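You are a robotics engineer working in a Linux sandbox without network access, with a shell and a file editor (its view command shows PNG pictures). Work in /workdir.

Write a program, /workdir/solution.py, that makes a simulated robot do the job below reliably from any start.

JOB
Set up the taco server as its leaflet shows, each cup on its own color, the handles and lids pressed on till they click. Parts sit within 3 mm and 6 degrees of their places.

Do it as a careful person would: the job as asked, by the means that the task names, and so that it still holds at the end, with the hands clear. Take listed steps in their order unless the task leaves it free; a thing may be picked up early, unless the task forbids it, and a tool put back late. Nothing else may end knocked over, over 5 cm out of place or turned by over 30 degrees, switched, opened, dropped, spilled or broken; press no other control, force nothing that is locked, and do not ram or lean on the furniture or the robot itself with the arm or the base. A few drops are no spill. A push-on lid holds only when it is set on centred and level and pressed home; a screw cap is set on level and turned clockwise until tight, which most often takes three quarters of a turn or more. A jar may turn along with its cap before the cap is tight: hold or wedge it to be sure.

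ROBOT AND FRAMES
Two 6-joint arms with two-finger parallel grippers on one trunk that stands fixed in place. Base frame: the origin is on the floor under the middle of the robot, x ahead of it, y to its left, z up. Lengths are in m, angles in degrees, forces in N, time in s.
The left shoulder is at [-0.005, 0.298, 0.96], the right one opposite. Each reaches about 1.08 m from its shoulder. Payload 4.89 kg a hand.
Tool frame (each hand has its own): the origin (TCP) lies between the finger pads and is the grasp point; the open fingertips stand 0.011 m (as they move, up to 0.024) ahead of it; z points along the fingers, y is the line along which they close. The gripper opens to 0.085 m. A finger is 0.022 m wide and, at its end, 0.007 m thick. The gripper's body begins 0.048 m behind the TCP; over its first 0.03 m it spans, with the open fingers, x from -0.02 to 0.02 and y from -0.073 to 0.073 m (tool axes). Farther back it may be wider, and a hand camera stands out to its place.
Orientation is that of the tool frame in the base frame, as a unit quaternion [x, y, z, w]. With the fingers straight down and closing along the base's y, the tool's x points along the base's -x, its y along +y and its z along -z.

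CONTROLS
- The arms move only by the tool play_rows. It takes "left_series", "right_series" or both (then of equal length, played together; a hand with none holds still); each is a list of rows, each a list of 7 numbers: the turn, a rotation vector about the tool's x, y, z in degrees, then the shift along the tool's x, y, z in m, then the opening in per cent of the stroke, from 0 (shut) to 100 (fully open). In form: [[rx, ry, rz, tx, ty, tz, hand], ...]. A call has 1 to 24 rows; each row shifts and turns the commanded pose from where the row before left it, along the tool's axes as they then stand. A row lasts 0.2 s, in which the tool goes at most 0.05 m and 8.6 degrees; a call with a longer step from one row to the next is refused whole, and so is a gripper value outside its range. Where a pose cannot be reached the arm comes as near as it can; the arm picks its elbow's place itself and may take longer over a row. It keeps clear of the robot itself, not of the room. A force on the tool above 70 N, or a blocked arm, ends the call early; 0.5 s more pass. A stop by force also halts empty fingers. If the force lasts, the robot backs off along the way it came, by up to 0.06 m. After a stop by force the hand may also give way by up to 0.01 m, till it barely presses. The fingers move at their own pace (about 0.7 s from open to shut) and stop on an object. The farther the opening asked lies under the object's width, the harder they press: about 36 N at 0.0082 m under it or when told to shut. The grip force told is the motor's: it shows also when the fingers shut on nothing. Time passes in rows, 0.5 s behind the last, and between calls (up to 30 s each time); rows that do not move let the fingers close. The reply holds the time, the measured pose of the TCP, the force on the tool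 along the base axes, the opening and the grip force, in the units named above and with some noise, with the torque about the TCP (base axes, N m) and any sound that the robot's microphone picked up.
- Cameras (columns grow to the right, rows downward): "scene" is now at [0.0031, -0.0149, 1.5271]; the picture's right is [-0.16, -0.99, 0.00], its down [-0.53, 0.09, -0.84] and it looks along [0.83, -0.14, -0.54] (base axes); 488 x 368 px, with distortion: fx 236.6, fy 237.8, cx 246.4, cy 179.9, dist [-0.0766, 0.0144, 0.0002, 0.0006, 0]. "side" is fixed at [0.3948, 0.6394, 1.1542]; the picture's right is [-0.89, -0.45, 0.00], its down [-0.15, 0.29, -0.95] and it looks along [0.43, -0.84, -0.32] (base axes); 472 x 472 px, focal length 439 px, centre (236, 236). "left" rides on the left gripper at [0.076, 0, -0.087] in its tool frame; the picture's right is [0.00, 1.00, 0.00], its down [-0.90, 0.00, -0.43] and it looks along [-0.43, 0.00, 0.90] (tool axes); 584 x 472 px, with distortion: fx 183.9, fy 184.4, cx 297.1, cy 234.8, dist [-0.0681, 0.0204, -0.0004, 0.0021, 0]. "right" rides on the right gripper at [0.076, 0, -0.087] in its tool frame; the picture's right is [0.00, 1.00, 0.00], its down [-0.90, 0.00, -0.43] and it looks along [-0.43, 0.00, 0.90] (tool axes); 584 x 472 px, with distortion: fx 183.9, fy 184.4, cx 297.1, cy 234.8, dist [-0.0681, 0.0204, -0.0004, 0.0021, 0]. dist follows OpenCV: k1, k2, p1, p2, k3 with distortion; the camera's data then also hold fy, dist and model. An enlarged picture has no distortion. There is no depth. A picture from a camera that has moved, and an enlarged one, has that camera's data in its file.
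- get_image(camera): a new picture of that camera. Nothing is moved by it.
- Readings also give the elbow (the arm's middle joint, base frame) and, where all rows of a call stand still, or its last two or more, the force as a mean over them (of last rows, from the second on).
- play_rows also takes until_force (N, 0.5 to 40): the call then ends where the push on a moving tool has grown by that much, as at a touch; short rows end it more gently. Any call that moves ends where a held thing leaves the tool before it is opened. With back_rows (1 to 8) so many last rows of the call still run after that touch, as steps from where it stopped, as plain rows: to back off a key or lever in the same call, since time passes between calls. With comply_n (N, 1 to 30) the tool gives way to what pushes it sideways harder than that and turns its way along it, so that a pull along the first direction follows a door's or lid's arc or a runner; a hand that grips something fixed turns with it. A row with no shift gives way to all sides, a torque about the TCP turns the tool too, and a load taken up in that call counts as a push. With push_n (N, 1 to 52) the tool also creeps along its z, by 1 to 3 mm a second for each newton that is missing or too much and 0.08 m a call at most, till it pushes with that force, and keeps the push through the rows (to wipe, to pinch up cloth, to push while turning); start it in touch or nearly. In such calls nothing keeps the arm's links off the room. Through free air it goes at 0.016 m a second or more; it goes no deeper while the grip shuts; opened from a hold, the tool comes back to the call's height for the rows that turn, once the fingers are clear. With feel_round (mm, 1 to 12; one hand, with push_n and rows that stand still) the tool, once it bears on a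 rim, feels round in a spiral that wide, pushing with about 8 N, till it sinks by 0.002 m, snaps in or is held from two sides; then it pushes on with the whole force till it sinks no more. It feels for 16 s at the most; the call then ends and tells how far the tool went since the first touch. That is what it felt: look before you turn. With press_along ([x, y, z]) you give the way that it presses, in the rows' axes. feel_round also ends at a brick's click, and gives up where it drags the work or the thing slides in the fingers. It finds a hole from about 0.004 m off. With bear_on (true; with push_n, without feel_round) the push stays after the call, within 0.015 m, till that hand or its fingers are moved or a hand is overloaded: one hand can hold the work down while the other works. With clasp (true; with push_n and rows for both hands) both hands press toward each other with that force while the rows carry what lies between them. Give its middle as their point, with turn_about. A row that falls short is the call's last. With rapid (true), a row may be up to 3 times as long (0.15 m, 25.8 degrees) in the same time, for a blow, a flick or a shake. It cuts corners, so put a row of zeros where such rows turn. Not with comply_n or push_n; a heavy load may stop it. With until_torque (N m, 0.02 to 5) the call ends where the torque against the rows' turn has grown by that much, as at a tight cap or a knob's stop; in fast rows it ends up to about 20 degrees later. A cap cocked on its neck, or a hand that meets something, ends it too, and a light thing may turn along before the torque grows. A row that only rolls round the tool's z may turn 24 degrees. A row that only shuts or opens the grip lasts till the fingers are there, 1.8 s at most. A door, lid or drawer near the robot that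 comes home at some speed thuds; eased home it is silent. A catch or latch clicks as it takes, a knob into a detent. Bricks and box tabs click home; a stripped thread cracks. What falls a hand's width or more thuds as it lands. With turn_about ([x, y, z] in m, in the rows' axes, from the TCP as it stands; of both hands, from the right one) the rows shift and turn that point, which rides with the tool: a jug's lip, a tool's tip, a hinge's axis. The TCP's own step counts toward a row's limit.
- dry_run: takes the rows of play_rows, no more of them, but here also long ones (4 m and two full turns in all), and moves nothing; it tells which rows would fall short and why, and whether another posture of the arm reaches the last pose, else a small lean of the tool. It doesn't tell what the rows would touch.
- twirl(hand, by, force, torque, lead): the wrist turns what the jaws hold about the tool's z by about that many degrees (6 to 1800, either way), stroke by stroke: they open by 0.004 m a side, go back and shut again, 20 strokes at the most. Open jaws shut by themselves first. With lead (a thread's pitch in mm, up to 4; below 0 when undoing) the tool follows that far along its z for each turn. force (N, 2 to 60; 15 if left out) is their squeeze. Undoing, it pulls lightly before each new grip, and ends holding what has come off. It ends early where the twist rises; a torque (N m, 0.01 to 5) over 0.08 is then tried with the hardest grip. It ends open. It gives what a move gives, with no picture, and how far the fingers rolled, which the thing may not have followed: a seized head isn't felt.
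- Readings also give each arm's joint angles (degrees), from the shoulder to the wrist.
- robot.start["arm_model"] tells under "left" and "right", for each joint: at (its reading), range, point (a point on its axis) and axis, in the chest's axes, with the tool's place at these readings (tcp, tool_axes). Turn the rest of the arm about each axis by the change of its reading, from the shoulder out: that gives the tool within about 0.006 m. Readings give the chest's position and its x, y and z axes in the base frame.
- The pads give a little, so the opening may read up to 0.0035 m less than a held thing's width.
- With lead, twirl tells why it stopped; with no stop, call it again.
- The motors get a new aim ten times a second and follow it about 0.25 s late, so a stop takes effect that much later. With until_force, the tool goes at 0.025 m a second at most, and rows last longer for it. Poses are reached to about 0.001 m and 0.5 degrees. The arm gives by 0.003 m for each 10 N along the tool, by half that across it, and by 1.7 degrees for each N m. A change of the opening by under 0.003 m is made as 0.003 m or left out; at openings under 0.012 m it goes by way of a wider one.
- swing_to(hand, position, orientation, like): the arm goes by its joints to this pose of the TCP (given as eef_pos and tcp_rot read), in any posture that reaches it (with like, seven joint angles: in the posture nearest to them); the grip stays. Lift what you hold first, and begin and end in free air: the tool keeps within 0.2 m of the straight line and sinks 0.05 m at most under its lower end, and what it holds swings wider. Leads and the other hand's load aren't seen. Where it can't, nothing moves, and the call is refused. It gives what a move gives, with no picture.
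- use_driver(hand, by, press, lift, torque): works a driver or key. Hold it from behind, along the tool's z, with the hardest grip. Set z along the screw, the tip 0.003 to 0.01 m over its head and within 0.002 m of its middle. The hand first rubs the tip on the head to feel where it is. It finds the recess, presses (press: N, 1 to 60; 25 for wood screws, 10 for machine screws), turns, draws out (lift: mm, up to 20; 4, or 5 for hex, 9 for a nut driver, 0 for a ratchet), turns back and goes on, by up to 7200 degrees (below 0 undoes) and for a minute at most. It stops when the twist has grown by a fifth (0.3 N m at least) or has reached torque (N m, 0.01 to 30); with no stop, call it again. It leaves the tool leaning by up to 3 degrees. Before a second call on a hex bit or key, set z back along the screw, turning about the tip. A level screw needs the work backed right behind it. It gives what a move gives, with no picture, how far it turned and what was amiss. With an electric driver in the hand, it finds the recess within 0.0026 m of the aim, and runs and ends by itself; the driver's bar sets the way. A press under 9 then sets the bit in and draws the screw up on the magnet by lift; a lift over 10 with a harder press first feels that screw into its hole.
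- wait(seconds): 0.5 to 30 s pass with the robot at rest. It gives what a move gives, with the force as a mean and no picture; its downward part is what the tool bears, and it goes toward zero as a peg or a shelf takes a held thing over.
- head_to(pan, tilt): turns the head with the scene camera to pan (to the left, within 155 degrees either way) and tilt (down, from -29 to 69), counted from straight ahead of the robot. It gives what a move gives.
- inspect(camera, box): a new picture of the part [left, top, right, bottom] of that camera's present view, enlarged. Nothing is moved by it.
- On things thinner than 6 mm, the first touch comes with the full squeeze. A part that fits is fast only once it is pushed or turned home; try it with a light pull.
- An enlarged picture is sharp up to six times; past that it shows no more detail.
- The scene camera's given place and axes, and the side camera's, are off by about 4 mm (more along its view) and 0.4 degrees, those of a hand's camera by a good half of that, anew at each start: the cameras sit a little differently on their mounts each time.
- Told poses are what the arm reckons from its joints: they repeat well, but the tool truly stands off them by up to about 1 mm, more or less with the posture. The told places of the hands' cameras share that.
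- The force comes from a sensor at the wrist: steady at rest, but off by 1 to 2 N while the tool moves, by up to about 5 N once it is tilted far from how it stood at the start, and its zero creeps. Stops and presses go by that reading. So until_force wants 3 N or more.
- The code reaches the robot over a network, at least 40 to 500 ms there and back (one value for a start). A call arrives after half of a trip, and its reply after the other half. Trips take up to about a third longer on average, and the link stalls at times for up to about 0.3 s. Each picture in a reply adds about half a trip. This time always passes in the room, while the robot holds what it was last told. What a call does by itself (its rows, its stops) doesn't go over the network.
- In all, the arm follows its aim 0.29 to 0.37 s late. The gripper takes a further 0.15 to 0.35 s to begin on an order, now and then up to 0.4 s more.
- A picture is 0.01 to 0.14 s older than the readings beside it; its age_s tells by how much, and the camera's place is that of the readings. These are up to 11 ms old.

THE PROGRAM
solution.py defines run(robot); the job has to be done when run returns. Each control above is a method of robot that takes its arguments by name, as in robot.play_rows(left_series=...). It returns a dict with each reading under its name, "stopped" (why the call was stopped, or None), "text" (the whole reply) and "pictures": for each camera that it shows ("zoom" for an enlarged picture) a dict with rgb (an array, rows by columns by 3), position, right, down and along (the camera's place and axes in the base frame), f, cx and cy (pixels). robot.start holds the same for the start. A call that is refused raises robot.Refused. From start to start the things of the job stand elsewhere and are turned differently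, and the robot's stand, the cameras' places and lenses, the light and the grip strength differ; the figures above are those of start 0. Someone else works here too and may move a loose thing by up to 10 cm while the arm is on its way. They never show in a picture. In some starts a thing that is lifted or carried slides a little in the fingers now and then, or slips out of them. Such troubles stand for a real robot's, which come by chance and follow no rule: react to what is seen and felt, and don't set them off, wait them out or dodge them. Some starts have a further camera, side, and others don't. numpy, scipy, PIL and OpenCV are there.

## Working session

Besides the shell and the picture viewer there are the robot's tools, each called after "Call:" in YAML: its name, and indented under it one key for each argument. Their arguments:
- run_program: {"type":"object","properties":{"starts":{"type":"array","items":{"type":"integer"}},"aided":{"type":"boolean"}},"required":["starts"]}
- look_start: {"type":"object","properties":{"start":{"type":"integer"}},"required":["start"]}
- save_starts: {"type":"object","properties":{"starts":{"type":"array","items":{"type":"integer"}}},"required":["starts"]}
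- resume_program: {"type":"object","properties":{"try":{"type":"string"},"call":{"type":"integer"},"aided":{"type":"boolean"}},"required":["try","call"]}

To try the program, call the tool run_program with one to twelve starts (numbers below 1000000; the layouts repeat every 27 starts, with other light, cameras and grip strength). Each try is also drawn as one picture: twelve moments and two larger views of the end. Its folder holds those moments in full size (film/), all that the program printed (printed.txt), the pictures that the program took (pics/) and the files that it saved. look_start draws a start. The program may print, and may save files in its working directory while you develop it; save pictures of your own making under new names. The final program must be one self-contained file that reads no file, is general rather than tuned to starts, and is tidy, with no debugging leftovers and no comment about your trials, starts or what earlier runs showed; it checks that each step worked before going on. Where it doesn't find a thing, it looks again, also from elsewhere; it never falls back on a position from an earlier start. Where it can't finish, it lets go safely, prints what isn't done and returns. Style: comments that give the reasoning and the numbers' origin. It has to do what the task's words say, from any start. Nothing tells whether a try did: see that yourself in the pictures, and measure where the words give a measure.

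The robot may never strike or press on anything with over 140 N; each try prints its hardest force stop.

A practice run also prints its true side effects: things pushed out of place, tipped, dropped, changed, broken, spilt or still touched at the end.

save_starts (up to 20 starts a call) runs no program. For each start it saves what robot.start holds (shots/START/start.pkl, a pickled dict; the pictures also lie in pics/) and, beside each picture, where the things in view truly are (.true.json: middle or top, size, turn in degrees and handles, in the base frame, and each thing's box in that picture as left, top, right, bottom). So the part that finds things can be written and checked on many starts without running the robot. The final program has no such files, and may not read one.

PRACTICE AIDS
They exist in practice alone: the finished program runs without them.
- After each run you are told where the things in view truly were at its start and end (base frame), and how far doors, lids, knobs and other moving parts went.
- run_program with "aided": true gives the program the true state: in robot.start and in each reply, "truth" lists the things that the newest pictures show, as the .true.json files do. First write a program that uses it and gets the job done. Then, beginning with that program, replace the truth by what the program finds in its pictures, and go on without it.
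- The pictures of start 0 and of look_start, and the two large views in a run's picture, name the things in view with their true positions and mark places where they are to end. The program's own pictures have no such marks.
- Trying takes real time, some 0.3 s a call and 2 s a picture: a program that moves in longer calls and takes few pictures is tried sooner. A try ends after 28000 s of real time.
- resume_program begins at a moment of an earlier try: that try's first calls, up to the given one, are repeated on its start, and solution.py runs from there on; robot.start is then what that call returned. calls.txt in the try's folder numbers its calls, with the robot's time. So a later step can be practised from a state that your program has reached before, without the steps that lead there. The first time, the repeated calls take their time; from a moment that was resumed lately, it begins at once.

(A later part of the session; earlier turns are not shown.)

```bash
cd /workdir && cat src/g_survey.py src/h_grips.py src/i_seats.py
```

```text
# --------------------------------------------------------------------------
# Looking over the table
# --------------------------------------------------------------------------

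# Large parts come first: each one that is found hides false matches of the smaller ones.
KIT = {BOARD: 1, DIVIDER: 4, SHELL: 3, SPOON: 3, **dict.fromkeys(CUPS.values(), 1),
       ROD: 1, HANDLE: 2, LID: 3}
# From here neither arm hides the table from the head's camera.
PARKED = {'right': (0.32, -0.5, 1.0), 'left': (0.45, 0.5, 1.05)}


class Survey:
    """Keeps the room's model up to date."""

    def __init__(self, room):
        self.room, self.rig = room, room.rig
        self.mirages = []  # sightings that a close look did not bear out

    def park(self, arm):
        if norm(place_of(arm.pose) - PARKED[arm.side]) > 0.02:
            self.room.travel(arm, shift(PARKED[arm.side]) @ DOWN)

    def begin(self):
        """Find the table, the leaflets and the base, and true up the cameras on the base."""
        room, head = self.room, self.rig.head
        for arm in self.rig.arms[::-1]:
            arm.move(shift(PARKED[arm.side]) @ DOWN, ROW_SHIFT)
        for y in (-0.3, 0.0, -0.6, 0.3):
            self.rig.face(np.array([0.8, y, room.height]))
            wide = head.view(lattice((0.5, 1.4), (y - 0.8, y + 0.8), [room.height]))
            room.find_edges(wide)
            guesses = candidates(BASE, [wide], room.cells[room.top], (), 6 * MM)
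            if any(self.seek_base(place_of(guess)) for guess in distinct(guesses, BASE, 2)):
                break
        else:
            raise Setback('the base is not in sight')
        self.note_leaflets(wide)
        self.measure_base(self.rig.arms[0])
        self.true_up(head)
        wide.pose = wide.pose @ head.error
        room.find_edges(wide)
        self.note_leaflets(wide)

    def note_leaflets(self, view):
        room = self.room
        fits = find(LEAFLET, [view], room.cells[room.top], 2)[:2]
        room.parts = [room.base] + [Part(LEAFLET, fit.pose) for fit in fits]

    def seek_base(self, near):
        """Look for the base with the head's camera, round a place."""
        room = self.room
        view = self.rig.head.view(near + lattice((-0.2, 0.2), (-0.27, 0.27), [0]))
        places = room.cells[room.top & (norm(room.cells - near) < 0.15)]
        fits = find(BASE, [view], places, 1, hints=[room.base.pose] if room.base else ())
        if not fits or fits[0].score < 0.3:
            return False
        if room.base:
            room.put_base(fits[0].pose)
        else:
            room.base = Part(BASE, fits[0].pose)
        return True

    def measure_base(self, arm):
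        """Measure how the hand's camera sits, and with it the base and the table's height."""
        room, views = self.room, []
        for spin, lean in ((0, (0, -25)), (0, (0, 0)), (150, (15, 0)), (-150, (-15, 0))):
            toward = swing(turn(np.r_[lean, 0]), -Z)
            room.travel(arm, room.lookout(arm, room.base.middle, 0.25, toward, (spin,)))
            views.append(arm.camera.view(room.base.surround(0.015)))
        pose = home_in(BASE, room.base.pose[None], views, (0.01, 0.01, 0.01, 0, 0, 1))
        arm.camera.error, pose = mount_error(views, pose)
        arm.camera.trued = True
        room.put_base(pose)
        room.height = pose[2, 3] - BASE_THICK * MM

    def true_up(self, camera):
        """Measure how a camera sits, from one view of the base, whose pose is known."""
        room = self.room
        if camera.arm:
            room.travel(camera.arm, room.lookout(camera.arm, room.base.middle, 0.3))
        view = camera.view(room.base.surround(0.02))
        told = view.pose
        camera.trued = self.align(view, (4 * MM, 4 * MM, 8 * MM, 0.4, 0.4, 0.4))
        camera.error = inv(told) @ view.pose

    def align(self, view, slack):
        """Correct the pose of a view so that it shows the base where it is."""
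        base, screens = self.room.base.pose, self.room.screens(but=self.room.base)
        seen = home_in(BASE, base[None], [view], (*[2 * slack[0]] * 3, 0, 0, slack[5]))
        fit = Fit(BASE, seen, [view], slack, view.pose, screens=screens, expected=base)
        if fit.score > 0.4:
            view.pose = base @ inv(fit.pose) @ view.pose
        return fit.score > 0.4

    def take_stock(self, stagger=0.0):
        """Find all loose parts, in views from the head and from above. They lie round the base."""
        room, arm = self.room, self.rig.arms[0]
        for each in self.rig.arms:
            self.park(each)
        if len(room.parts) > 3:
            self.seek_base(room.base.middle)
        cells = room.cells[room.top]
        front, right = cells.min(0)[:2]
        bounds = np.linspace(right, room.base.middle[1] + 0.55 + abs(stagger), 5)
        tiles = [lattice(front + np.array(xs), ys, (room.height, room.height + 0.06))
                 for i, ys in enumerate(zip(bounds - 0.02, bounds[1:] + 0.02))
                 for xs in ((0, 0.32), (0.27, 0.59))[::(-1) ** i]]
        views = [self.rig.head.view(tile) for tile in tiles]
        for tile in tiles:
            middle = tile.mean(0)
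            room.travel(arm, room.lookout(arm, middle + (stagger, stagger, 0), 0.3))
            views.append(arm.camera.view(middle + lattice((-0.16, 0.16), (-0.18, 0.18), [0])))
        self.sort_out(views)

    def sort_out(self, views):
        room, hints = self.room, {}
        room.parts = [part for part in room.parts if part.seated or part.shape in (BASE, LEAFLET)]
        fresh = room.parts
        # A part that slipped may also have fallen onto the base.
        places = room.cells + Z * BASE_THICK * MM * (room.distance_from([room.base]) < 6 * MM)[..., None]
        for shape, count in KIT.items():
            for view in views:
                view.block([(part.pose, part.shape.solids) for part in fresh])
            count -= sum(part.shape is shape for part in room.parts)
            fits = count and find(shape, views, places[room.top], count, room.screens(),
                                  hints.get(shape, ()))
            fresh = [Part(shape, fit.pose) for fit in sorted(fits or (), key=self.doubt)[:count]]
            room.parts = room.parts + fresh
            if shape is BOARD and fresh:
                hints = {shape: fresh[0].pose @ poses for shape, poses in ON_THE_BOARD.items()}
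        room.find_clutter(views)

    def doubt(self, fit):
        middle = carry(fit.pose, fit.shape.middle)
        failures = sum(part.shape is fit.shape and norm(part.middle - middle) < 0.015
                       for part in self.mirages)
        return -fit.score * 0.5 ** failures


# --------------------------------------------------------------------------
# Ways to hold the parts, and the choice among them
# --------------------------------------------------------------------------

# The tool's pose in the part's frame, the part's width there, and how much it is to be avoided.
Grip = namedtuple('Grip', 'pose width cost')
# One arm takes a part with one grip and brings it to the goal, a pose of the part.
Transfer = namedtuple('Transfer', 'arm grip goal cost')
STAND_OFF = 0.05  # the hand comes and goes along its fingers, from this far off
LIFT = 0.025      # enough to draw any part out of its holder
TILTS = span(45, 7.5)


def pinches(point, across, inward, width, bite, tilts=TILTS, cost=0):
    """Grips that close along across on a point, and reach past it by bite along inward (mm).

    The hand may tilt about the line of closing; the point then lies toward the pads' corner.
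    """
    for tilt, spin in itertools.product(tilts, (1, -1)):
        along = swing(turn(across, tilt), inward)
        to_corner = -np.sign(tilt) * np.cross(across, along)
        aside = min(abs(tilt) / 45, 1) * max(PAD_HALF_WIDTH - 0.7 * bite * MM, 0)
        behind = (bite * MM - (PAD_HALF_WIDTH - aside) * (to_corner @ inward)) / (along @ inward)
        tcp = np.multiply(point, MM) - aside * to_corner + (behind - tip_ahead(width * MM)) * along
        yield Grip(frame(tcp, spin * np.cross(across, along), spin * across, along),
                   width * MM, cost + abs(tilt) ** 2 / 50)


def handle_grips():
    bar, both_legs = (0, 0, HANDLE_BAR), 2 * HANDLE_LEG + 9.8
    for roll in TILTS:
        across, _, up = turn(Y, roll)[:3, :3].T
        yield from pinches(bar, across, -up, 9.8, 9, TILTS[::2], roll ** 2 / 50)
    yield from pinches((0, 0, 22), Y, -Z, both_legs, 14, cost=15)
    # A lying handle is taken aslant by its legs, so that a quarter turn stands it up.
    # A steeper grip only serves to lay it down where there is more room.
    for flip in HANDLE.alike:
        down = -(HANDLE.rests[-1] @ flip)[2, :3]
        tilts = np.r_[TILTS, np.sign(down[0]) * np.array([51, 57])]
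        yield from pinches((0, 0, 17), Y, down, both_legs, 5, tilts)
        for y in (0, -12, 12):
            yield from pinches((0, y, HANDLE_BAR), np.cross(down, Y), down, 9.8, 4, cost=20 + abs(y))
        for side in (1, -1):
            yield from pinches((0, side * HANDLE_LEG, 17), Y, down, 9.8, 5, tilts, 50)
            yield from pinches((0, side * 27.5, 29.5), unit(np.cross(down, (0, side, -1))), down,
                               13, 4.5, (-50, -40, -30, 30, 40, 50), 80)  # across the bend


def spoon_grips():
    yield from pinches((0, 0, 93), Y, -Z, 4.4, 24)
    for across in swing(turn(Z, np.arange(0, 360, 15)), X):
        yield from pinches((0, 0, 53), across, np.cross(across, Z), 8, 4, (40, 50, 58), 30)


def shell_grips():
    top = (0, 0, SHELL_HEIGHT)
    for roll in (0, 8, -8):  # less than its walls lean out by, so the pads still meet the rims
        across, _, up = turn(Y, roll)[:3, :3].T
        yield from pinches(top, across, -up, 34.3, 11, cost=10 * abs(roll))
    # Between two other shells there is room for the pads, but not for their carriers.
    yield from pinches(top, X, -Z, 34.3, 6.5, cost=25)


def round_grips(shape, grips):
    """The grips from all round a round part."""
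    grips = list(grips)
    return [grip._replace(pose=spin @ grip.pose) for spin in shape.alike for grip in grips]


GRIPS = {
    DIVIDER: list(pinches((0, 0, 42), X, -Z, 6, 18)),
    # The rod is held close to its knob; upright pads have to stay above its rest on the board.
    ROD: round_grips(ROD, [*pinches((-13, 0, 0), Y, -Z, 6, 2.2, [0], 40),
                           *pinches((-17, 0, 0), Y, -Z, 6, 4.5, TILTS[abs(TILTS) > 20])]),
    HANDLE: list(handle_grips()),
    LID: round_grips(LID, pinches((0, 0, LID_KNOB_TOP), Y, -Z, 17.5, 11, span(55, 11))),
    SPOON: list(spoon_grips()),
    SHELL: list(shell_grips()),
    **{cup: round_grips(cup, pinches((0, 0, CUP_HEIGHT), Y, -Z, 54, 16, span(55, 11)))
       for cup in CUPS.values()},
}


class Planner:
    """Chooses the arm and the grip that bring a part to its goal."""

    # The gap left on either side of the part as the fingers pass it, and what a tight one costs.
    GAPS = ((6 * MM, 0), (4 * MM, 8), (2.5 * MM, 20), (1.5 * MM, 45))

    def __init__(self, room, part):
        self.room, self.part = room, part
        self.cloud = room.obstacles(but=part)

    def opening(self, tool, width):
        """The widest opening with which the hand comes and goes there, and its cost."""
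        cloud = self.cloud[norm(self.cloud[:, :3] - place_of(tool)) < 0.25]

        def clear(back, opening):
            gap = 0.7 * MM + 0.05 * back
            return self.room.clearance(tool @ shift(-back * Z), opening, cloud, gap) >= gap

        for gap, cost in self.GAPS if clear(0, width) else ():
            opening = np.clip(width + 2 * gap, 12 * MM, STROKE)  # the jaws overshoot smaller ones
            if all(clear(back, opening) for back in np.linspace(0, STAND_OFF, 4)):
                return opening, cost
        return None, np.inf

    def strain(self, arm, tools, outward):
        """The arm's strain on its way to the tool poses and off along outward."""
        stops = np.array([tools, tools @ shift(-STAND_OFF * Z), shift(outward) @ tools])
        return np.where(self.room.allows(arm, stops), arm.posture(stops)[2], np.inf).max(0)

    def direct(self, start, goal, outward=LIFT * Z):
        """The best transfer from one pose to another, which is entered against outward."""
        grips, goals = GRIPS[self.part.shape], goal @ np.array(self.part.shape.alike)
        poses = np.array([grip.pose for grip in grips])
        takes, leaves = start @ poses, goals @ poses[:, None]
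        # The right arm has all of the base in easy reach, and its camera is trued up already.
        costs = np.array([
            (self.strain(arm, takes, LIFT * Z) + [grip.cost for grip in grips])[:, None]
            + self.strain(arm, leaves, outward) + 40 * (arm.side == 'left')
            + 0.02 * (np.abs(arm.posture(takes)[1])[:, None] + np.abs(arm.posture(leaves)[1]))
            for arm in self.room.rig.arms])
        costs += 40 * (2 + takes[:, None, 2, 2] + leaves[..., 2, 2])  # upright is best
        best, tightness = Transfer(None, None, None, np.inf), {}
        for a, g, k in zip(*np.unravel_index(np.argsort(costs, axis=None)[:1500], costs.shape)):
            if costs[a, g, k] >= best.cost:
                break
            if g not in tightness:
                tightness[g] = self.opening(takes[g], grips[g].width)[1]
            cost = costs[a, g, k] + tightness[g]
            if cost < best.cost:
                cost += self.opening(leaves[g, k], grips[g].width)[1]
            if cost < best.cost:
                best = Transfer(self.room.rig.arms[a], grips[g], goals[k], cost)
        return best if best.arm else None

    def free_poses(self):
        """Poses in which the part can rest on bare table, the roomiest first."""
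        room, shape = self.room, self.part.shape
        others = [part for part in room.parts if part is not self.part]
        space = np.minimum(ndimage.distance_transform_edt(room.bare) * CELL, room.distance_from(others))
        rest = shape.rests[-1]
        rest = shift(-carry(rest, shape.middle) * (1, 1, 0)) @ rest
        space[norm(room.cells - room.rig.arms[0].root) > 0.95] = 0
        yaws = np.arange(0, 360, 360 if shape.round_about == 2 else 30)
        for _ in range(12):
            if space.max() < 0.8 * shape.radius:
                return
            spot = room.cells.reshape(-1, 3)[np.argmax(space)]
            yield from shift(spot) @ turn(Z, yaws) @ rest
            space[norm(room.cells - spot) < 0.05] = 0

    def transfer(self, goal, outward):
        """The transfer to the goal or, failing that, to a place where the part can be taken anew."""
        direct = self.direct(self.part.pose, goal, outward)
        if direct:
            return direct
        found = []
        for pose in self.free_poses():
            second = self.direct(pose, goal, outward)
            first = second and self.direct(self.part.pose, pose)
            if first:
                found.append(first._replace(cost=first.cost + second.cost))
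            if len(found) > 5:
                break
        return min(found, key=lambda transfer: transfer.cost, default=None)


# --------------------------------------------------------------------------
# The places on the base
# --------------------------------------------------------------------------

class Seat:
    """A part's place in the base's frame. The part goes into it by depth, against outward."""

    def __init__(self, shape, place, depth, outward=Z, short=0, snap=0):
        self.shape, self.pose = shape, shift(np.multiply(place, MM))
        self.depth, self.outward = depth * MM, outward
        self.short = short * MM  # the hand lets go this far before the end
        self.snap = snap * MM    # the last stretch, which takes a press
        self.part = None

    def misfit(self, base):
        """How far its part is from the place, and by what angle it is turned from it."""
        shape, pose = self.shape, inv(base.pose @ self.pose) @ self.part.pose
        angle = min(norm(six_of(pose @ alike)[3:]) for alike in shape.alike)
        if shape.round_about is not None:
            angle = np.degrees(np.arccos(min(pose[shape.round_about, shape.round_about], 1)))
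        return norm(carry(pose, shape.middle) - shape.middle), angle


def seats_in_order():
    """All places, step by step as on the leaflet."""
    bays = np.convolve(SLOTS_X, (0.5, 0.5), 'valid')
    lid_height = CUP_HEIGHT - WELL_DEPTH - LID_SKIRT
    return [
        [Seat(DIVIDER, (x, 0, 0), 10) for x in SLOTS_X[::-1]],
        # The knob is heavy: let go of sooner, the rod would lever a divider out of its slot.
        [Seat(ROD, (SLOTS_X[-1] + 3, ROD_Y, ROD_Z), ROD_SHAFT, X, short=42)],
        [Seat(HANDLE, (x, 0, 0), HANDLE_PIN, snap=8) for x in (-HANDLE_X, HANDLE_X)],
        [Seat(CUPS[colour], (WELL_X, y, -WELL_DEPTH), WELL_DEPTH) for colour, y in WELLS_Y.items()],
        [Seat(LID, (WELL_X, y, lid_height), LID_SKIRT, snap=5) for y in WELLS_Y.values()],
        [Seat(SPOON, (SPOON_X, y, -SPOON_DEPTH), SPOON_DEPTH) for y in WELLS_Y.values()],
        # The middle shell comes last, so that only one has to go in beside others.
        [Seat(SHELL, (x, 0, 0), 30) for x in bays[[0, 2, 1]]],
    ]
```

```bash
cd /workdir && cat src/j_hand.py src/k_job.py dev_log.py dev_job.py lg.sh
```

```text
# --------------------------------------------------------------------------
# Taking, placing and pressing one part
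# --------------------------------------------------------------------------

class Lost(Setback):
    """A part is not where it was thought to be."""


def best_fit(shape, pose, views, spread, slack, screens, axes=None):
    """Fit a part at the expected pose and, in case it has shifted, at the best match near it."""
    for view in views:
        view.block(screens)
    expected = Fit(shape, pose, views, slack, axes, 1.5 * MM, screens)
    found = home_in(shape, pose[None], views, spread, axes)
    if shape.round_about is not None:  # no picture tells its turn about its own axis
        axis = np.eye(3)[shape.round_about]
        found = moved_to(turn_onto(swing(pose, axis), swing(found, axis)) @ pose, place_of(found))
    shifted = Fit(shape, found, views, np.maximum(spread, slack), axes, 1.5 * MM, screens, pose)
    # A free fit always gains a little by chance.
    return shifted if shifted.score > expected.score + 0.12 else expected


class Handling:
    """One arm at work on one part."""

    HOVER = 12 * MM  # the gap under a held part while it is measured over its place
    TOUCH = 6        # newtons: clear of the force sensor's error, and too little to shove the base

    def __init__(self, survey, arm, part):
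        self.survey, self.room, self.arm, self.part = survey, survey.room, arm, part

    def look(self):
        """Measure the resting part from where the hand is now."""
        part = self.part
        view = self.arm.camera.view(part.surround(0.015))
        lean = 3 if part.shape in (HANDLE, SPOON, SHELL) else 0
        fit = best_fit(part.shape, part.pose, [view], (3 * MM, 3 * MM, 0, lean, lean, 3),
                       (1 * MM, 1 * MM, 0.4 * MM, 0.3, 0.3, 0.5), self.room.screens(but=part))
        if fit.score < 0.3:
            raise Lost(f'the {part.shape.name} is not where it was')
        part.pose = fit.pose

    def look_from_the_side(self):
        """Tell which end of a divider has the hole: from above it does not show."""
        arm, part = self.arm, self.part
        across = swing(part.pose, X)
        across *= np.sign(across @ (part.middle - arm.root))
        self.room.travel(arm, self.room.lookout(arm, part.middle, 0.2, unit(0.8 * across - Z)))
        view = arm.camera.view(part.surround(0.01))
        fits = [best_fit(part.shape, part.pose @ twin, [view], (3 * MM, 3 * MM, 0, 0, 0, 2),
                         (1 * MM, 1 * MM, 0.4 * MM, 0.3, 0.3, 0.5), self.room.screens(but=part))
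                for twin in part.shape.twins]
        fit = max(fits, key=lambda fit: fit.score)
        if fit.score < 0.3:
            raise Lost(f'the {part.shape.name} is not where it was')
        part.pose = fit.pose

    def take(self, grip):
        arm, part, room = self.arm, self.part, self.room
        arm.opening = min(grip.width + 16 * MM, STROKE)
        room.travel(arm, part.pose @ grip.pose @ shift(-STAND_OFF * Z))
        self.look()
        tool, planner = part.pose @ grip.pose, Planner(room, part)
        opening, cost = planner.opening(tool, grip.width)
        if not np.isfinite(cost + planner.strain(arm, tool, LIFT * Z)):
            raise Setback(f'the {part.shape.name} needs another grip')
        arm.opening = opening
        arm.move(tool @ shift(-STAND_OFF * Z), settle=3)
        if arm.move(tool, until_force=10):
            arm.move(tool @ shift(-STAND_OFF * Z))
            raise Lost(f'the fingers met something on their way to the {part.shape.name}')
        arm.jaws(max(grip.width - part.shape.squeeze, 0))
        arm.held, arm.hold, arm.held_width = part, inv(arm.pose) @ part.pose, grip.width
        if not arm.is_holding or arm.nudge(LIFT * Z, 8 * MM) or not arm.is_holding:
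            raise Setback(f'the {part.shape.name} did not come along')

    def sight(self, mouth):
        """Measure the base round a point on it, and how the part sits in the hand."""
        arm, part, room = self.arm, self.part, self.room
        part.pose = arm.pose @ arm.hold
        points = np.vstack([part.surround(0.01), mouth + lattice((-0.08, 0.08), (-0.08, 0.08), [0])])
        views = [arm.camera.view(points), room.rig.head.view(points)]
        fit = best_fit(BASE, room.base.pose, views[:1], (4 * MM, 4 * MM, 0, 0, 0, 1),
                       (1 * MM, 1 * MM, 0.5 * MM, 0.05, 0.05, 0.2), room.screens(but=room.base), shift(mouth))
        if fit.score < 0.4:
            raise Setback('the base is not where it was')
        room.put_base(fit.pose)
        if not self.survey.align(views[1], (1 * MM, 1 * MM, 1e-5, 1e-3, 1e-3, 0.05)):
            views.pop()
        for view in views:
            view.unblock()
        pads = arm.pose @ shift((tip_ahead(arm.width) - 6 * MM) * Z)
        fit = best_fit(part.shape, part.pose, views, (4 * MM, 0, 4 * MM, 2, 6, 2),
                       (0.4 * MM, 0.3 * MM, 0.4 * MM, 0.5, 0.5, 0.3), room.screens(but=part), pads)
        if fit.score < 0.25:
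            raise Setback(f'the {part.shape.name} is not seen in the hand')
        part.pose, arm.hold = fit.pose, inv(arm.pose) @ fit.pose

    def insert(self, seat, goal):
        """Bring the held part to its goal in the seat, by sight first and then by touch."""
        arm, base = self.arm, self.room.base
        goal, way = inv(base.pose) @ goal, seat.depth - seat.short

        def tool(out):
            return base.pose @ shift(out * seat.outward) @ goal @ inv(arm.hold)

        def to_go():
            return (place_of(arm.pose) - place_of(tool(0))) @ swing(base.pose, seat.outward)

        self.room.travel(arm, tool(way + self.HOVER))
        for _ in range(4):
            self.sight(carry(base.pose, place_of(seat.pose) * (1, 1, 0)))
            off = six_of(inv(arm.pose) @ tool(way + self.HOVER))
            if norm(off[:3]) > 5 * MM or norm(off[3:]) > 4:
                arm.move(tool(way + self.HOVER))
                continue
            arm.move(tool(way + 5 * MM))
            arm.move(tool(-0.5 * MM), 3 * MM, until_force=self.TOUCH)
            print(self.part.shape.name, 'to go %.1f' % (to_go() * 1e3))
            if to_go() > 1.5 * MM:
                arm.push(-swing(base.pose, seat.outward), 14, feel_round=3)
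                print('   felt, to go %.1f' % (to_go() * 1e3))
            if to_go() < max(2.5 * MM, seat.snap):
                return
            arm.move(tool(way + self.HOVER))
        raise Setback(f'the {self.part.shape.name} does not go into its place')

    def lay_down(self, goal):
        """Set the held part on the table."""
        arm = self.arm
        self.room.travel(arm, shift(self.HOVER * Z) @ goal @ inv(arm.hold))
        arm.move(goal @ inv(arm.hold), 3 * MM, until_force=self.TOUCH)

    def let_go(self):
        arm, part = self.arm, self.part
        part.pose = arm.pose @ arm.hold
        opening, _ = Planner(self.room, part).opening(arm.pose, arm.held_width)
        arm.jaws(opening or max(arm.held_width + 3 * MM, 12 * MM))
        arm.held = None
        arm.move(arm.pose @ shift(-STAND_OFF * Z), 0.01)

    def poise(self, tip, yaws):
        """Bring the shut fingertips to a point, pointing down and turned by one of the yaws."""
        arm, room = self.arm, self.room
        turns = turn(Z, heading(swing(room.base.pose, X)) + np.array(yaws))
        tools = shift(tip + tip_ahead(0) * Z) @ turns @ DOWN
        _, roll, strain = arm.posture(tools)
        arm.opening = 0.0
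        room.travel(arm, tools[np.argmin(np.where(room.allows(arm, tools), strain + abs(roll), np.inf))])

    def press(self, forces):
        """Press on the part's top with shut fingers, ever harder. Tells whether it clicked."""
        arm, part, sounds = self.arm, self.part, self.room.rig.sounds
        self.poise(carry(part.pose, part.shape.bounds[1] * Z) + 8 * MM * Z, (0, 90, 180, 270))
        arm.nudge(-20 * MM * Z, 3 * MM, until_force=self.TOUCH)
        for force in forces:
            if 'snap' not in str(sounds):
                arm.push(-Z, force, 1.6)
        arm.nudge(20 * MM * Z)
        arm.nudge(STAND_OFF * Z)
        return 'snap' in str(sounds)

    def shove(self, seat):
        """Push the tie rod home by its knob."""
        arm, base = self.arm, self.room.base
        behind = np.array([ROD_KNOB * MM + PAD_HALF_WIDTH, 0, -7 * MM])
        outward = swing(base.pose, seat.outward)
        end = carry(base.pose @ seat.pose, behind)
        way = (place_of(self.part.pose) - place_of(base.pose @ seat.pose)) @ outward + 8 * MM
        self.poise(end + way * outward, (0, 180))
        arm.nudge(-(way + 1 * MM) * outward, 4 * MM, until_force=4)
        left = (place_of(arm.pose) - end) @ outward
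        print('shove left %.1f' % (left * 1e3))
        self.part.pose = shift(left * outward) @ base.pose @ seat.pose
        arm.nudge(4 * MM * outward)
        arm.nudge(STAND_OFF * Z)


# --------------------------------------------------------------------------
# The job
# --------------------------------------------------------------------------

class Job:
    ATTEMPTS = 8  # at each place
    # Push fits take up to 45 N.
    PRESSES = (15, 25, 35, 45, 52)

    def __init__(self, robot):
        self.rig = Rig(robot)
        self.room = Room(self.rig)
        self.survey = Survey(self.room)
        self.steps = seats_in_order()

    def handling(self, part, arm=None):
        arm = arm or self.rig.arms[0]
        self.survey.park(self.rig.other(arm))
        if not arm.camera.trued:
            self.survey.true_up(arm.camera)
        return Handling(self.survey, arm, part)

    def bring(self, seat):
        """Fetch a part and put it into the seat, laying it down on the way if no one grip does."""
        room = self.room
        parts = [part for part in room.parts if part.shape is seat.shape and not part.seated]
        if not parts:
            raise Lost(f'no {seat.shape.name} is in sight')
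        part = parts[0]
        if part.shape is DIVIDER:
            self.handling(part).look_from_the_side()
        for _ in range(3):
            goal = room.base.pose @ shift(seat.short * seat.outward) @ seat.pose
            outward = swing(room.base.pose, seat.outward) * (seat.depth - seat.short + Handling.HOVER)
            transfer = Planner(room, part).transfer(goal, outward)
            if not transfer:
                raise Lost(f'no grip serves for the {part.shape.name}')
            hand = self.handling(part, transfer.arm)
            hand.take(transfer.grip)
            if np.allclose(place_of(transfer.goal), place_of(goal)):
                self.rig.sounds.clear()
                hand.insert(seat, transfer.goal)
                hand.let_go()
                part.seated, seat.part = True, part
                return hand
            hand.lay_down(transfer.goal)
            hand.let_go()
        raise Setback(f'no grip serves for the {part.shape.name}')

    def finish(self, seat, hand):
        part, base = seat.part, self.room.base
        hand.look()
        if part.shape is ROD:
            hand.shove(seat)
            hand.look()
        if seat.snap:
            print('click', hand.press(self.PRESSES))
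            part.pose = base.pose @ seat.pose
            hand.look()
        print(part.shape.name, 'misfit %.4f %.1f' % seat.misfit(base))

    def install(self, seat):
        self.finish(seat, self.bring(seat))
# ---- development only: record views and fits, and save the state for resuming
import pickle, io, time, sys as _sys
SHAPES={s.name:s for s in [BASE,DIVIDER,ROD,HANDLE,LID,SPOON,SHELL,BOARD,LEAFLET,*CUPS.values()]}
class Counted:
    def __init__(s,robot,n=0): s._r=robot; s.n=n; s.start=robot.start; s.Refused=robot.Refused; s.log=open('log.txt','w')
    def __getattr__(s,name):
        def call(**k):
            s.n+=1; r=getattr(s._r,name)(**k)
            if name=='play_rows':
                side='right' if 'right_series' in k else 'left'; rows=k[side+'_series']
                print(s.n,side[0],len(rows),'%.1f'%rows[-1][6],{a:b for a,b in k.items() if 'series' not in a} or '',r[side+'_eef_pos'],'F',r[side+'_wrist_force'],'w',r[side+'_width'],r[side+'_gripper_force'],r.get('heard') or '',r.get('stopped') or '',r.get(side+'_mean force') if 'push_n' in k else '',file=s.log,flush=True)
            if 'truth' in r and r['truth']: s.truth=r['truth']
            return r
        return call
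class _P(pickle.Pickler):
    def persistent_id(s,o):
        if isinstance(o,Shape): return ('shape',o.name)
        if isinstance(o,Counted): return ('robot',0)
        if isinstance(o,type) and globals().get(o.__name__) is o: return ('class',o.__name__)
def dump(obj,name):
    with open(name,'wb') as f: _P(f).dump(obj)
def undump(name,robot=None):
    u=pickle.Unpickler(open(name,'rb'))
    u.persistent_load=lambda p: SHAPES[p[1]] if p[0]=='shape' else robot if p[0]=='robot' else globals()[p[1]]
    return u.load()
VIEWS=[]; FITS=[]
def record(robot):
    view0,fit0=Camera.view,Fit.__init__
    def view(s,points):
        v=view0(s,points); v.n=robot.n; v.cam=s.name; v.tool=s.carrier; v.rgb8=v.rgb.astype(np.uint8)
        VIEWS.append(dict(n=v.n,cam=v.cam,tool=v.tool,rgb=v.rgb8,f=v.f,cx=v.centre[0]+.5,cy=v.centre[1]+.5,pose=v.pose,screens=v.screens,truth=getattr(robot,'truth',None))); return v
    def fit(s,shape,pose,views,slack,axes=None,reach=3*MM,screens=(),expected=None):
        fit0(s,shape,pose,views,slack,axes,reach,screens,expected)
        f=_sys._getframe(1)
        while f.f_code.co_name[0]=='<': f=f.f_back
        if f.f_code.co_name!='find':
            FITS.append(dict(n=robot.n,by=f.f_code.co_name+'<'+f.f_back.f_code.co_name,shape=shape.name,start=pose,pose=s.pose,score=s.score,views=[(v.n,v.pose) for v in views],slack=slack,axes=axes,reach=reach,screens=list(screens),expected=expected))
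            print('   fit',shape.name,FITS[-1]['by'],'%.2f'%s.score,[len(h) for h in s.hits],(six_of(inv(pose if expected is None else expected)@s.pose)*[1e3,1e3,1e3,1,1,1]).round(1),file=robot.log,flush=True)
    Camera.view,Fit.__init__=view,fit
    np.set_printoptions(precision=3,suppress=True,linewidth=200)
def keep():
    pickle.dump(dict(views=VIEWS,fits=FITS),open('rec.pkl','wb'))
RESUME=None
import traceback
def run(robot):
    robot=Counted(robot,RESUME[1] if RESUME else 0); record(robot)
    try:
        if RESUME:
            s=undump(RESUME[0],robot)
            if isinstance(s,Survey):
                job=Job.__new__(Job); job.rig,job.room,job.survey,job.steps=s.rig,s.room,s,seats_in_order()
            else: job=s
            job.rig.robot=robot
            for a in job.rig.arms: a.aim=getattr(a,'aim',a.pose)
            for p in job.room.parts: p.skin=skin(p.shape)
        else:
            job=Job(robot); job.survey.begin(); job.survey.take_stock()
        for step in job.steps:
            for seat in step:
                if seat.part: continue
                dump(job,'job%d.pkl'%robot.n); print('==',seat.shape.name,robot.n,file=robot.log)
                job.install(seat)
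    except Exception: print(traceback.format_exc()[-700:])
    finally: keep()
# lg.sh RUN from to
awk -v a=$2 -v b=$3 '/^[0-9]/{n=$1} /^==/{n=$NF+1} n>=a && n<=b' runs/$1/log.txt | sed "s/{'until_force': \([0-9]*\)}/u\1/; s/best_fit<//; s/'press_along': \[[^]]*\],\?//; s/the force on the tool changed.*/force/; s/ (right hand)//; s/; the commanded pose is now the measured one//; s/  */ /g; s/0\.\([0-9]\)/.\1/g" | cut -c1-${4:-200}
```

```bash
cd /workdir && cat src/c_vision.py src/d_search.py
```

```text
# --------------------------------------------------------------------------
# Pictures, and fitting wire models to them
# --------------------------------------------------------------------------

def camera_pose(picture):
    pose = frame(picture['position'], picture['right'], picture['down'], picture['along'])
    return motion(six_of(pose))


def ray_share(eye, points, pose, boxes, margin=0.0):
    """At what share of the way from the eye to each point does the sight meet one of the boxes?"""
    back = inv(pose)
    eye = carry(back, eye)
    rays = (carry(back, points) - eye)[:, None] + 1e-12
    boxes = np.asarray(boxes)
    near, far = (boxes[:, 0] - margin - eye) / rays, (boxes[:, 1] + margin - eye) / rays
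    enter, leave = np.minimum(near, far).max(-1), np.maximum(near, far).min(-1)
    return np.where((0 < enter) & (enter < leave), enter, np.inf).min(-1)


class View:
    """An enlarged picture (it has no distortion) and its camera's pose."""

    DIRECTIONS = 16
    BLOCK = 5  # pixels

    def __init__(self, picture, pose, screens=()):
        self.rgb = np.asarray(picture['rgb'], np.float32)
        self.f = picture['f']
        # Array indices count from the first pixel's middle, cx and cy from its corner.
        self.centre = np.array([picture['cx'], picture['cy']]) - 0.5
        self.size = np.array(self.rgb.shape[1::-1])
        self.pose = pose
        self.screens = list(screens)  # (pose, boxes) of the robot's own parts
        self.unblock()

    @property
    def eye(self):
        return place_of(self.pose)

    def pixels(self, points):
        return self.flatten(carry(inv(self.pose), points))

    def flatten(self, local):
        return self.centre + self.f * local[..., :2] / np.maximum(local[..., 2:], 1e-6)

    def contains(self, pixels):
        return ((pixels > 2) & (pixels < self.size - 3)).all(-1)

    def index(self, pixels):
        whole = np.rint(np.clip(pixels, 0, self.size - 1)).astype(int)
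        return whole[..., 1], whole[..., 0]

    def hides(self, points, screens=()):
        shares = [ray_share(self.eye, points, *screen, 1 * MM) for screen in self.screens]
        shares += [ray_share(self.eye, points, *screen, -0.5 * MM) for screen in screens]
        return np.min(shares, 0, initial=np.inf) < 1

    def block(self, screens, margin=0.0):
        """Note boxes that block the sight, for the quick test of many points."""
        rows, columns = [(np.arange(count) + 0.5) * self.BLOCK for count in self.depth.shape]
        flat = (lattice(rows, columns)[:, ::-1] - self.centre) / self.f
        ahead = carry(self.pose, np.c_[flat, np.ones(len(flat))])
        for pose, boxes in screens:
            pixels = self.pixels(carry(pose, corners_of(boxes)))
            if (pixels.max(0) > 0).all() and (pixels.min(0) < self.size).all():
                depth = ray_share(self.eye, ahead, pose, boxes, margin)
                self.depth = np.minimum(self.depth, depth.reshape(self.depth.shape))

    def unblock(self):
        self.depth = np.full(self.size[::-1] // self.BLOCK + 1, np.inf)  # of what blocks the sight
        self.block(self.screens, 2 * MM)

    def spot(self, local):
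        """Which points, given in the camera's frame, are in sight, and their array indices."""
        pixels = self.flatten(local)
        rows, columns = self.index(pixels)
        free = local[..., 2] < self.depth[rows // self.BLOCK, columns // self.BLOCK] + 3 * MM
        return self.contains(pixels) & free, (rows, columns)

    @cached_property
    def slopes(self):
        """The colour gradient across and down the picture, in levels a pixel."""
        smooth = cv2.GaussianBlur(self.rgb, (0, 0), 0.7)
        return [cv2.Sobel(smooth, cv2.CV_32F, *order) / 8 for order in ((1, 0), (0, 1))]

    @cached_property
    def least_edge(self):
        """The gradient that stands out from this picture's grain and from the wood's figure."""
        grain = np.median(np.hypot(*map(norm, self.slopes))[::3, ::3])
        return max(2.2 * grain, 0.03 * np.median(self.rgb[::3, ::3].max(-1)))

    @cached_property
    def edge_distance(self):
        """For each direction of the gradient, every pixel's distance from such an edge."""
        across, down = self.slopes
        edges = cv2.Canny((16 * across).astype(np.int16), (16 * down).astype(np.int16),
                          10 * self.least_edge, 18 * self.least_edge, L2gradient=True) > 0
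        strength = np.hypot(norm(across), norm(down))
        edges &= strength > 0.4 * ndimage.maximum_filter(strength, 5)
        angle = 0.5 * np.arctan2(2 * dot(across, down), dot(across, across) - dot(down, down))
        angle += np.pi * (across.sum(-1) * np.cos(angle) + down.sum(-1) * np.sin(angle) < 0)
        sector = 2 * np.pi / self.DIRECTIONS
        maps = []
        for k in range(self.DIRECTIONS):
            others = np.ones(edges.shape, np.uint8)
            others[edges] = np.cos(angle[edges] - k * sector) < np.cos(sector)
            maps.append(cv2.distanceTransform(others, cv2.DIST_L2, 3).clip(0, 255).astype(np.uint8))
        return np.array(maps)

    @cached_property
    def colours(self):
        """Masks of the kit's colours, wide enough to hold under any cast of the light."""
        red, green, blue = cv2.GaussianBlur(self.rgb, (0, 0), 1.0).transpose(2, 0, 1) + 4
        value = np.maximum(np.maximum(red, green), blue)
        warmth = (red - blue) / (red + blue)
        table = (warmth < -0.09) & (blue > green) & (green > red)
        level = np.median(value[table]) if table.mean() > 0.03 else np.median(value)
        table &= value > 0.45 * level
        black = (value < 0.75 * level) & (np.abs(warmth) < 0.2) & (green < 0.56 * (red + blue))
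        return {
            'table': table,
            'not table': ~table,
            'black': black,
            'not black': ~black,
            'white': (red > 0.7 * level) & (np.abs(warmth) < 0.13),
            'steel': np.abs(warmth) < 0.1,
            'red': (red > 1.6 * green) & (green - blue < 0.3 * (red - green)),
            'green': (green > 0.95 * red) & (green > 1.25 * blue),
            'wood': (warmth > 0.04) & (green > 0.62 * red) & (green > blue) & (green < 1.05 * red),
            'corn': (warmth > 0.2) & (green > 0.55 * red) & (green - blue > 0.7 * (red - green)),
        }

    def edges_near(self, pixels, normals, darker, reach):
        """Search along each normal. Gives the offsets of edges, and how sure each is (0 to 1)."""
        steps = np.arange(-reach - 1, reach + 2)
        grid = (pixels[:, None] + steps[:, None] * normals[:, None]).astype(np.float32)
        across, down = [cv2.remap(slope, grid, None, cv2.INTER_CUBIC) for slope in self.slopes]
        cos, sin = normals.T[..., None, None]
        along = across * cos + down * sin
        strength, askew = norm(along), norm(down * cos - across * sin)
        # Sharpening leaves weak echoes beside a strong edge.
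        rival = ndimage.maximum_filter1d(strength, 7, axis=1) + 1e-6
        # A shadow's rim is a broad slope: only what rises above its surroundings counts.
        sharp = np.maximum(strength - 1.5 * ndimage.grey_opening(strength, (1, 9)), 0)
        sure = sharp ** 4 / (sharp ** 4 + self.least_edge ** 4)
        sure *= np.minimum(2 * strength / rival, 1) ** 2 * (askew < 0.6 * strength)
        sure *= along.sum(-1) * darker[:, None] <= 0
        before, here, after = strength[:, :-2], strength[:, 1:-1], strength[:, 2:]
        peak = (here > before) & (here >= after)
        between = 0.5 * (after - before) / np.maximum(2 * here - before - after, 1e-6)
        return steps[1:-1] + between * peak, sure[:, 1:-1] * peak


def outline(wire, local):
    """A wire model as a camera sees it, for its pose (or poses) in the camera's frame.

    Gives the edge points, the normals of the planes through the eye that touch
    the part there, and whether each sample faces the camera.
    """
    centre, tangent = carry(local, wire[:, :3]), swing(local, wire[:, 3:6])
    side = np.cross(tangent, unit(centre))
    first, second = [dot(swing(local, wire[:, i:i + 3]), centre) <= 0 for i in (6, 9)]
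    facing = (first | second) & ~(first & second & (wire[:, 13] > 0)) & (norm(side) > 0.3)
    side = unit(side)
    return centre + wire[:, 12:13] * side, side, facing


class Trace:
    """The edges that one view shows near a wire model at a given pose."""

    def __init__(self, shape, pose, view, reach, screens=()):
        local = inv(view.pose) @ pose
        points, side, shown = outline(shape.wire, local)
        pixels = view.flatten(points)
        shown &= view.contains(pixels)
        world = carry(view.pose, points)
        # The boxes are square where the part is round: only their cores hide its own edges.
        cores = [box.mean(0) + (box - box.mean(0)) * 0.68 for box in shape.solids]
        shown &= ~view.hides(world, screens) & (ray_share(view.eye, world, pose, cores) > 1)
        self.view, self.shown = view, shown
        self.points = carry(inv(local), points[shown])
        self.pixels, self.normals = pixels[shown], unit(side[shown, :2])
        self.scale = view.f / max(carry(local, shape.middle)[2], 0.05)  # pixels a metre
        self.offsets = self.sure = np.zeros((0, 1))
        if shown.any():
            self.offsets, self.sure = view.edges_near(
                self.pixels, self.normals, shape.wire[shown, 14], int(reach * self.scale) + 3)

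    def displacement(self, pose):
        """How far each sample moves along its normal, in pixels, with the part at pose."""
        return dot(self.view.pixels(carry(pose, self.points)) - self.pixels, self.normals)

    def pull(self, now, blur):
        """The edge that draws each sample, its weight, and how well the sample sits on it.

        An edge counts less the farther off it lies; blur (m) sets how fast.
        """
        spread = max(blur * self.scale, 0.8)
        votes = self.sure * np.exp(-0.5 * ((self.offsets - now[:, None]) / spread) ** 2)
        total = votes.sum(1)
        goal = (votes * self.offsets).sum(1) / np.maximum(total, 1e-9)
        return goal, np.sqrt(total / (total + 0.25)) / spread, votes.max(1)


class Fit:
    """A wire model's pose, fitted to the edges in some views.

    slack holds six tolerances (three shifts, three turns) about the expected pose,
    along the given axes; a tiny one keeps that motion out of the fit. The edges
    draw the model first from afar (reach), then only from close by.
    """

    FINE = 0.4 * MM

    def __init__(self, shape, pose, views, slack, axes=None, reach=3 * MM, screens=(),
                 expected=None):
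        expected = pose if expected is None else expected
        pivot = shift(carry(expected, shape.middle)) if axes is None else axes
        rest, slack = inv(pivot) @ expected, np.asarray(slack, float)
        six = six_of(inv(pivot) @ pose @ inv(rest))
        probes = np.vstack([np.zeros(6), np.diag([1e-5] * 3 + [1e-2] * 3)])
        for blur in [*np.geomspace(reach, self.FINE, 4), self.FINE]:
            traces = [Trace(shape, pose, view, 2.5 * blur, screens) for view in views]
            for _ in range(4):
                # Neighbouring samples err alike, so the expectation weighs three times.
                rows, gaps = [np.diag(3 / slack)], [-3 * six / slack]
                poses = pivot @ motion(six + probes) @ rest
                for trace in traces:
                    moved = trace.displacement(poses)
                    goal, weight, _ = trace.pull(moved[0], blur)
                    rows.append((moved[1:] - moved[0]).T / probes.sum(0) * weight[:, None])
                    gaps.append((goal - moved[0]) * weight)
                six = six + np.linalg.lstsq(np.vstack(rows), np.concatenate(gaps), rcond=None)[0]
            pose = pivot @ motion(six) @ rest
        self.shape, self.pose, self.traces = shape, pose, traces
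        self.hits = [trace.pull(trace.displacement(pose), 1.5 * self.FINE)[2] for trace in traces]
        self.seen = sum(map(len, self.hits))
        # The share of the visible samples that lie on an edge; a handful proves nothing.
        self.score = sum(map(np.sum, self.hits)) / max(self.seen, 20)


def mount_error(views, base):
    """How a hand's camera truly sits, from its views of the base in several postures.

    Only the true mount puts the base at one and the same place in all of them.
    Gives the correction to the camera's told pose, and the base's pose.
    """
    fits = [Fit(BASE, base, [view], [0.01] * 3 + [2] * 3, reach=5 * MM) for view in views]
    fits = [fit for fit in fits if fit.score > 0.5]
    if len(fits) < len(views) - 1:
        raise Setback('the base is not clear in the pictures')
    pulls = [fit.traces[0].pull(fit.traces[0].displacement(fit.pose), Fit.FINE) for fit in fits]

    def misfit(values):
        error, pose = motion(values[:6]), base @ motion(values[6:])
        gaps = [values[:6] / ([3 * MM] * 3 + [0.3] * 3), pose[2, :2] / 2e-4]
        for fit, (goal, weight, _) in zip(fits, pulls):
            told = fit.traces[0].view.pose
            gaps.append((fit.traces[0].displacement(told @ inv(told @ error) @ pose) - goal) * weight / 3)
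        return np.concatenate(gaps)

    values = least_squares(misfit, np.zeros(12), x_scale=([MM] * 3 + [0.2] * 3) * 2).x
    return motion(values[:6]), base @ motion(values[6:])


# --------------------------------------------------------------------------
# Finding parts in pictures
# --------------------------------------------------------------------------

def colour_share(colour, points, views):
    """For each of many sets of points, the share that has the colour where it is in sight."""
    right, seen = np.zeros((2, len(points)))
    middles = points.mean(1)
    for view in views:
        near = view.contains(view.pixels(middles))
        if near.any():
            shown, index = view.spot(carry(inv(view.pose), points[near].reshape(-1, 3)))
            seen[near] += shown.reshape(near.sum(), -1).mean(1)
            right[near] += (shown & view.colours[colour][index]).reshape(near.sum(), -1).mean(1)
    # What is barely in sight is not confirmed.
    return right / np.maximum(seen, 0.7 * min(len(views), 2))


def colour_match(shape, poses, views):
    """For each of many poses, how well the views confirm the part's colours, from 0 to 1."""
    shares = [colour_share(colour, carry(poses, points), views)
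              for colour, points in shape.patches.items()]
    return np.prod(shares, 0) ** (1 / len(shares))


def edge_match(shape, poses, views, tolerance, samples=60):
    """For each of many poses, the share of the wire model that lies near a matching edge."""
    wire = shape.wire[np.linspace(0, len(shape.wire) - 1, samples).astype(int)]
    hits, seen = np.zeros((2, len(poses)))
    middles = carry(poses, shape.middle)
    for view in views:
        near = view.contains(view.pixels(middles))
        if not near.any():
            continue
        points, side, facing = outline(wire, inv(view.pose) @ poses[near])
        shown, index = view.spot(points)
        shown &= facing
        sector = np.rint(heading(side) / 360 * View.DIRECTIONS).astype(int)
        rising, falling = [view.edge_distance[((sector + k) % View.DIRECTIONS, *index)]
                           for k in (0, View.DIRECTIONS // 2)]
        distance = np.minimum(np.where(wire[:, 14] > 0, 255, rising),
                              np.where(wire[:, 14] < 0, 255, falling))
        spread = np.maximum(tolerance * view.f / np.maximum(points[..., 2], 0.01), 1)
        hits[near] += (shown * np.exp(-0.5 * (distance / spread) ** 2)).sum(-1)
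        seen[near] += shown.sum(-1)
    # A pose is not borne out by hiding most of the part.
    return hits / (seen + 0.2 * samples)


def home_in(shape, poses, views, spread, axes=None, tries=400):
    """The best match near some poses, by ever narrower scatters round the best so far.

    spread holds six widths (three shifts, three turns) along the given axes.
    """
    chance = np.random.default_rng(0)
    axes = shift(carry(poses[0], shape.middle)) if axes is None else axes
    spread = np.asarray(spread, float)
    width = max(spread[:3].max(), np.radians(spread[3:].max()) * shape.radius)
    for share in (1, 0.6, 0.35, 0.2):
        scatter = axes @ motion(chance.normal(size=(tries, 6)) * spread * share) @ inv(axes)
        poses = np.concatenate([poses, scatter @ poses[chance.integers(len(poses), size=tries)]])
        match = edge_match(shape, poses, views, max(0.5 * width * share, 0.8 * MM))
        poses = poses[np.argsort(-match)[:tries // 40]]
    return poses[0]


def slid_home(shape, pose, views):
    """A long part's sides match wherever it lies along them: find where its ends match too."""
    length = np.eye(3)[np.argmax(np.diff(shape.bounds, axis=0)[0, :2])]
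    poses = pose @ shift(span(0.5 * shape.radius, 0.5 * MM)[:, None] * length)
    return poses[np.argmax(edge_match(shape, poses, views, 1 * MM, len(shape.wire)))]


def distinct(poses, shape, count):
    """The first few of the poses, leaving out those close to an earlier one."""
    ends = carry(poses, corners_of([shape.bounds]) if shape.round_about != 2 else [shape.middle])
    chosen, left = [], np.ones(len(poses), bool)
    while left.any() and len(chosen) < count:
        chosen.append(np.argmax(left))
        apart = norm(ends[:, :, None] - ends[chosen[-1]]).min(-1).max(-1)
        left &= apart > max(14 * MM, 0.2 * shape.radius)
    return poses[chosen]


def sunk_share(points, others, margin=-1 * MM):
    """For each set of points, the share that lies inside the boxes of other parts."""
    inside = np.zeros(points.shape[:-1], bool)
    for pose, boxes in others:
        local = carry(inv(pose), points.reshape(-1, 3)).reshape(points.shape)
        for low, high in boxes:
            inside |= ((local > low - margin) & (local < high + margin)).all(-1)
    return inside.mean(-1)


def candidates(shape, views, places, others, tolerance):
    """Poses in which the part may be resting at one of the places, the likeliest first."""
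    yaws = np.arange(0, 360 / len(shape.alike) / len(shape.twins) if len(shape.rests) == 1 else 360,
                     min(np.degrees(2.5 * tolerance / shape.radius), 20))
    yaws = yaws[:1] if shape.round_about == 2 else yaws
    colour, (anchor, *_) = next(iter(shape.patches.items()))
    poses = []
    for rest in shape.rests:
        over = carry(rest, anchor)
        seeds = places + over * Z
        seeds = seeds[colour_share(colour, seeds[:, None], views) > 0.55]
        seeds = seeds[sunk_share(seeds[:, None], others) == 0]
        seeds = shift(np.random.default_rng(0).permutation(seeds)[:250000 // len(yaws)])
        poses.append((seeds[:, None] @ turn(Z, yaws) @ shift(-over) @ rest).reshape(-1, 4, 4))
    poses = np.concatenate(poses)
    colours = colour_match(shape, poses, views)
    poses, colours = poses[colours > 0.6], colours[colours > 0.6]
    for samples, kept in ((20, 3000), (70, 1000)):
        best = np.argsort(-colours * edge_match(shape, poses, views, tolerance, samples))[:kept]
        poses, colours = poses[best], colours[best]
    return poses[sunk_share(carry(poses, shape.wire[::4, :3]), others) < 0.2]


def find(shape, views, places, count, others=(), hints=()):
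    """Fits of such parts, resting at some of the places or as hinted, the clearest first.

    others holds the poses and boxes of the parts that are known already.
    """
    tolerance = max(3 * MM, 0.03 * shape.radius)  # about half the step between the poses tried
    poses = distinct(candidates(shape, views, places, others, tolerance), shape, 2 * count + 8)
    spread = [tolerance, tolerance, 0, 0, 0, np.degrees(tolerance / shape.radius)]
    slack = [tolerance, tolerance, 0.3 * MM, 0.5, 0.5, 5]
    fits = []
    for i, pose in enumerate([*hints, *poses]):
        near = [view for view in views if view.contains(view.pixels(carry(pose, shape.middle)))]
        pose = home_in(shape, pose[None], near, spread, tries=160) if i >= len(hints) else pose
        fit = Fit(shape, pose, near, slack, reach=0.6 * tolerance, screens=others)
        if fit.score < 0.2:
            continue
        pose = slid_home(shape, fit.pose, near)
        fit = max((Fit(shape, pose @ twin, near, slack, reach=2 * MM, screens=others)
                   for twin in shape.twins), key=lambda fit: fit.score)
        in_sight = np.any([trace.shown for trace in fit.traces], 0).mean()
        fit.score *= colour_match(shape, fit.pose[None], near)[0] * min(in_sight / 0.5, 1)
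        fit.score *= 1.4 if i < len(hints) else 1
        fits.append(fit)
    found = []
    for fit in sorted(fits, key=lambda fit: -fit.score):
        taken = [(other.pose, [shape.bounds]) for other in found]
        if sunk_share(carry(fit.pose, shape.wire[:, :3]), taken, shape.elbow_room) < 0.25:
            found.append(fit)
    return found
```

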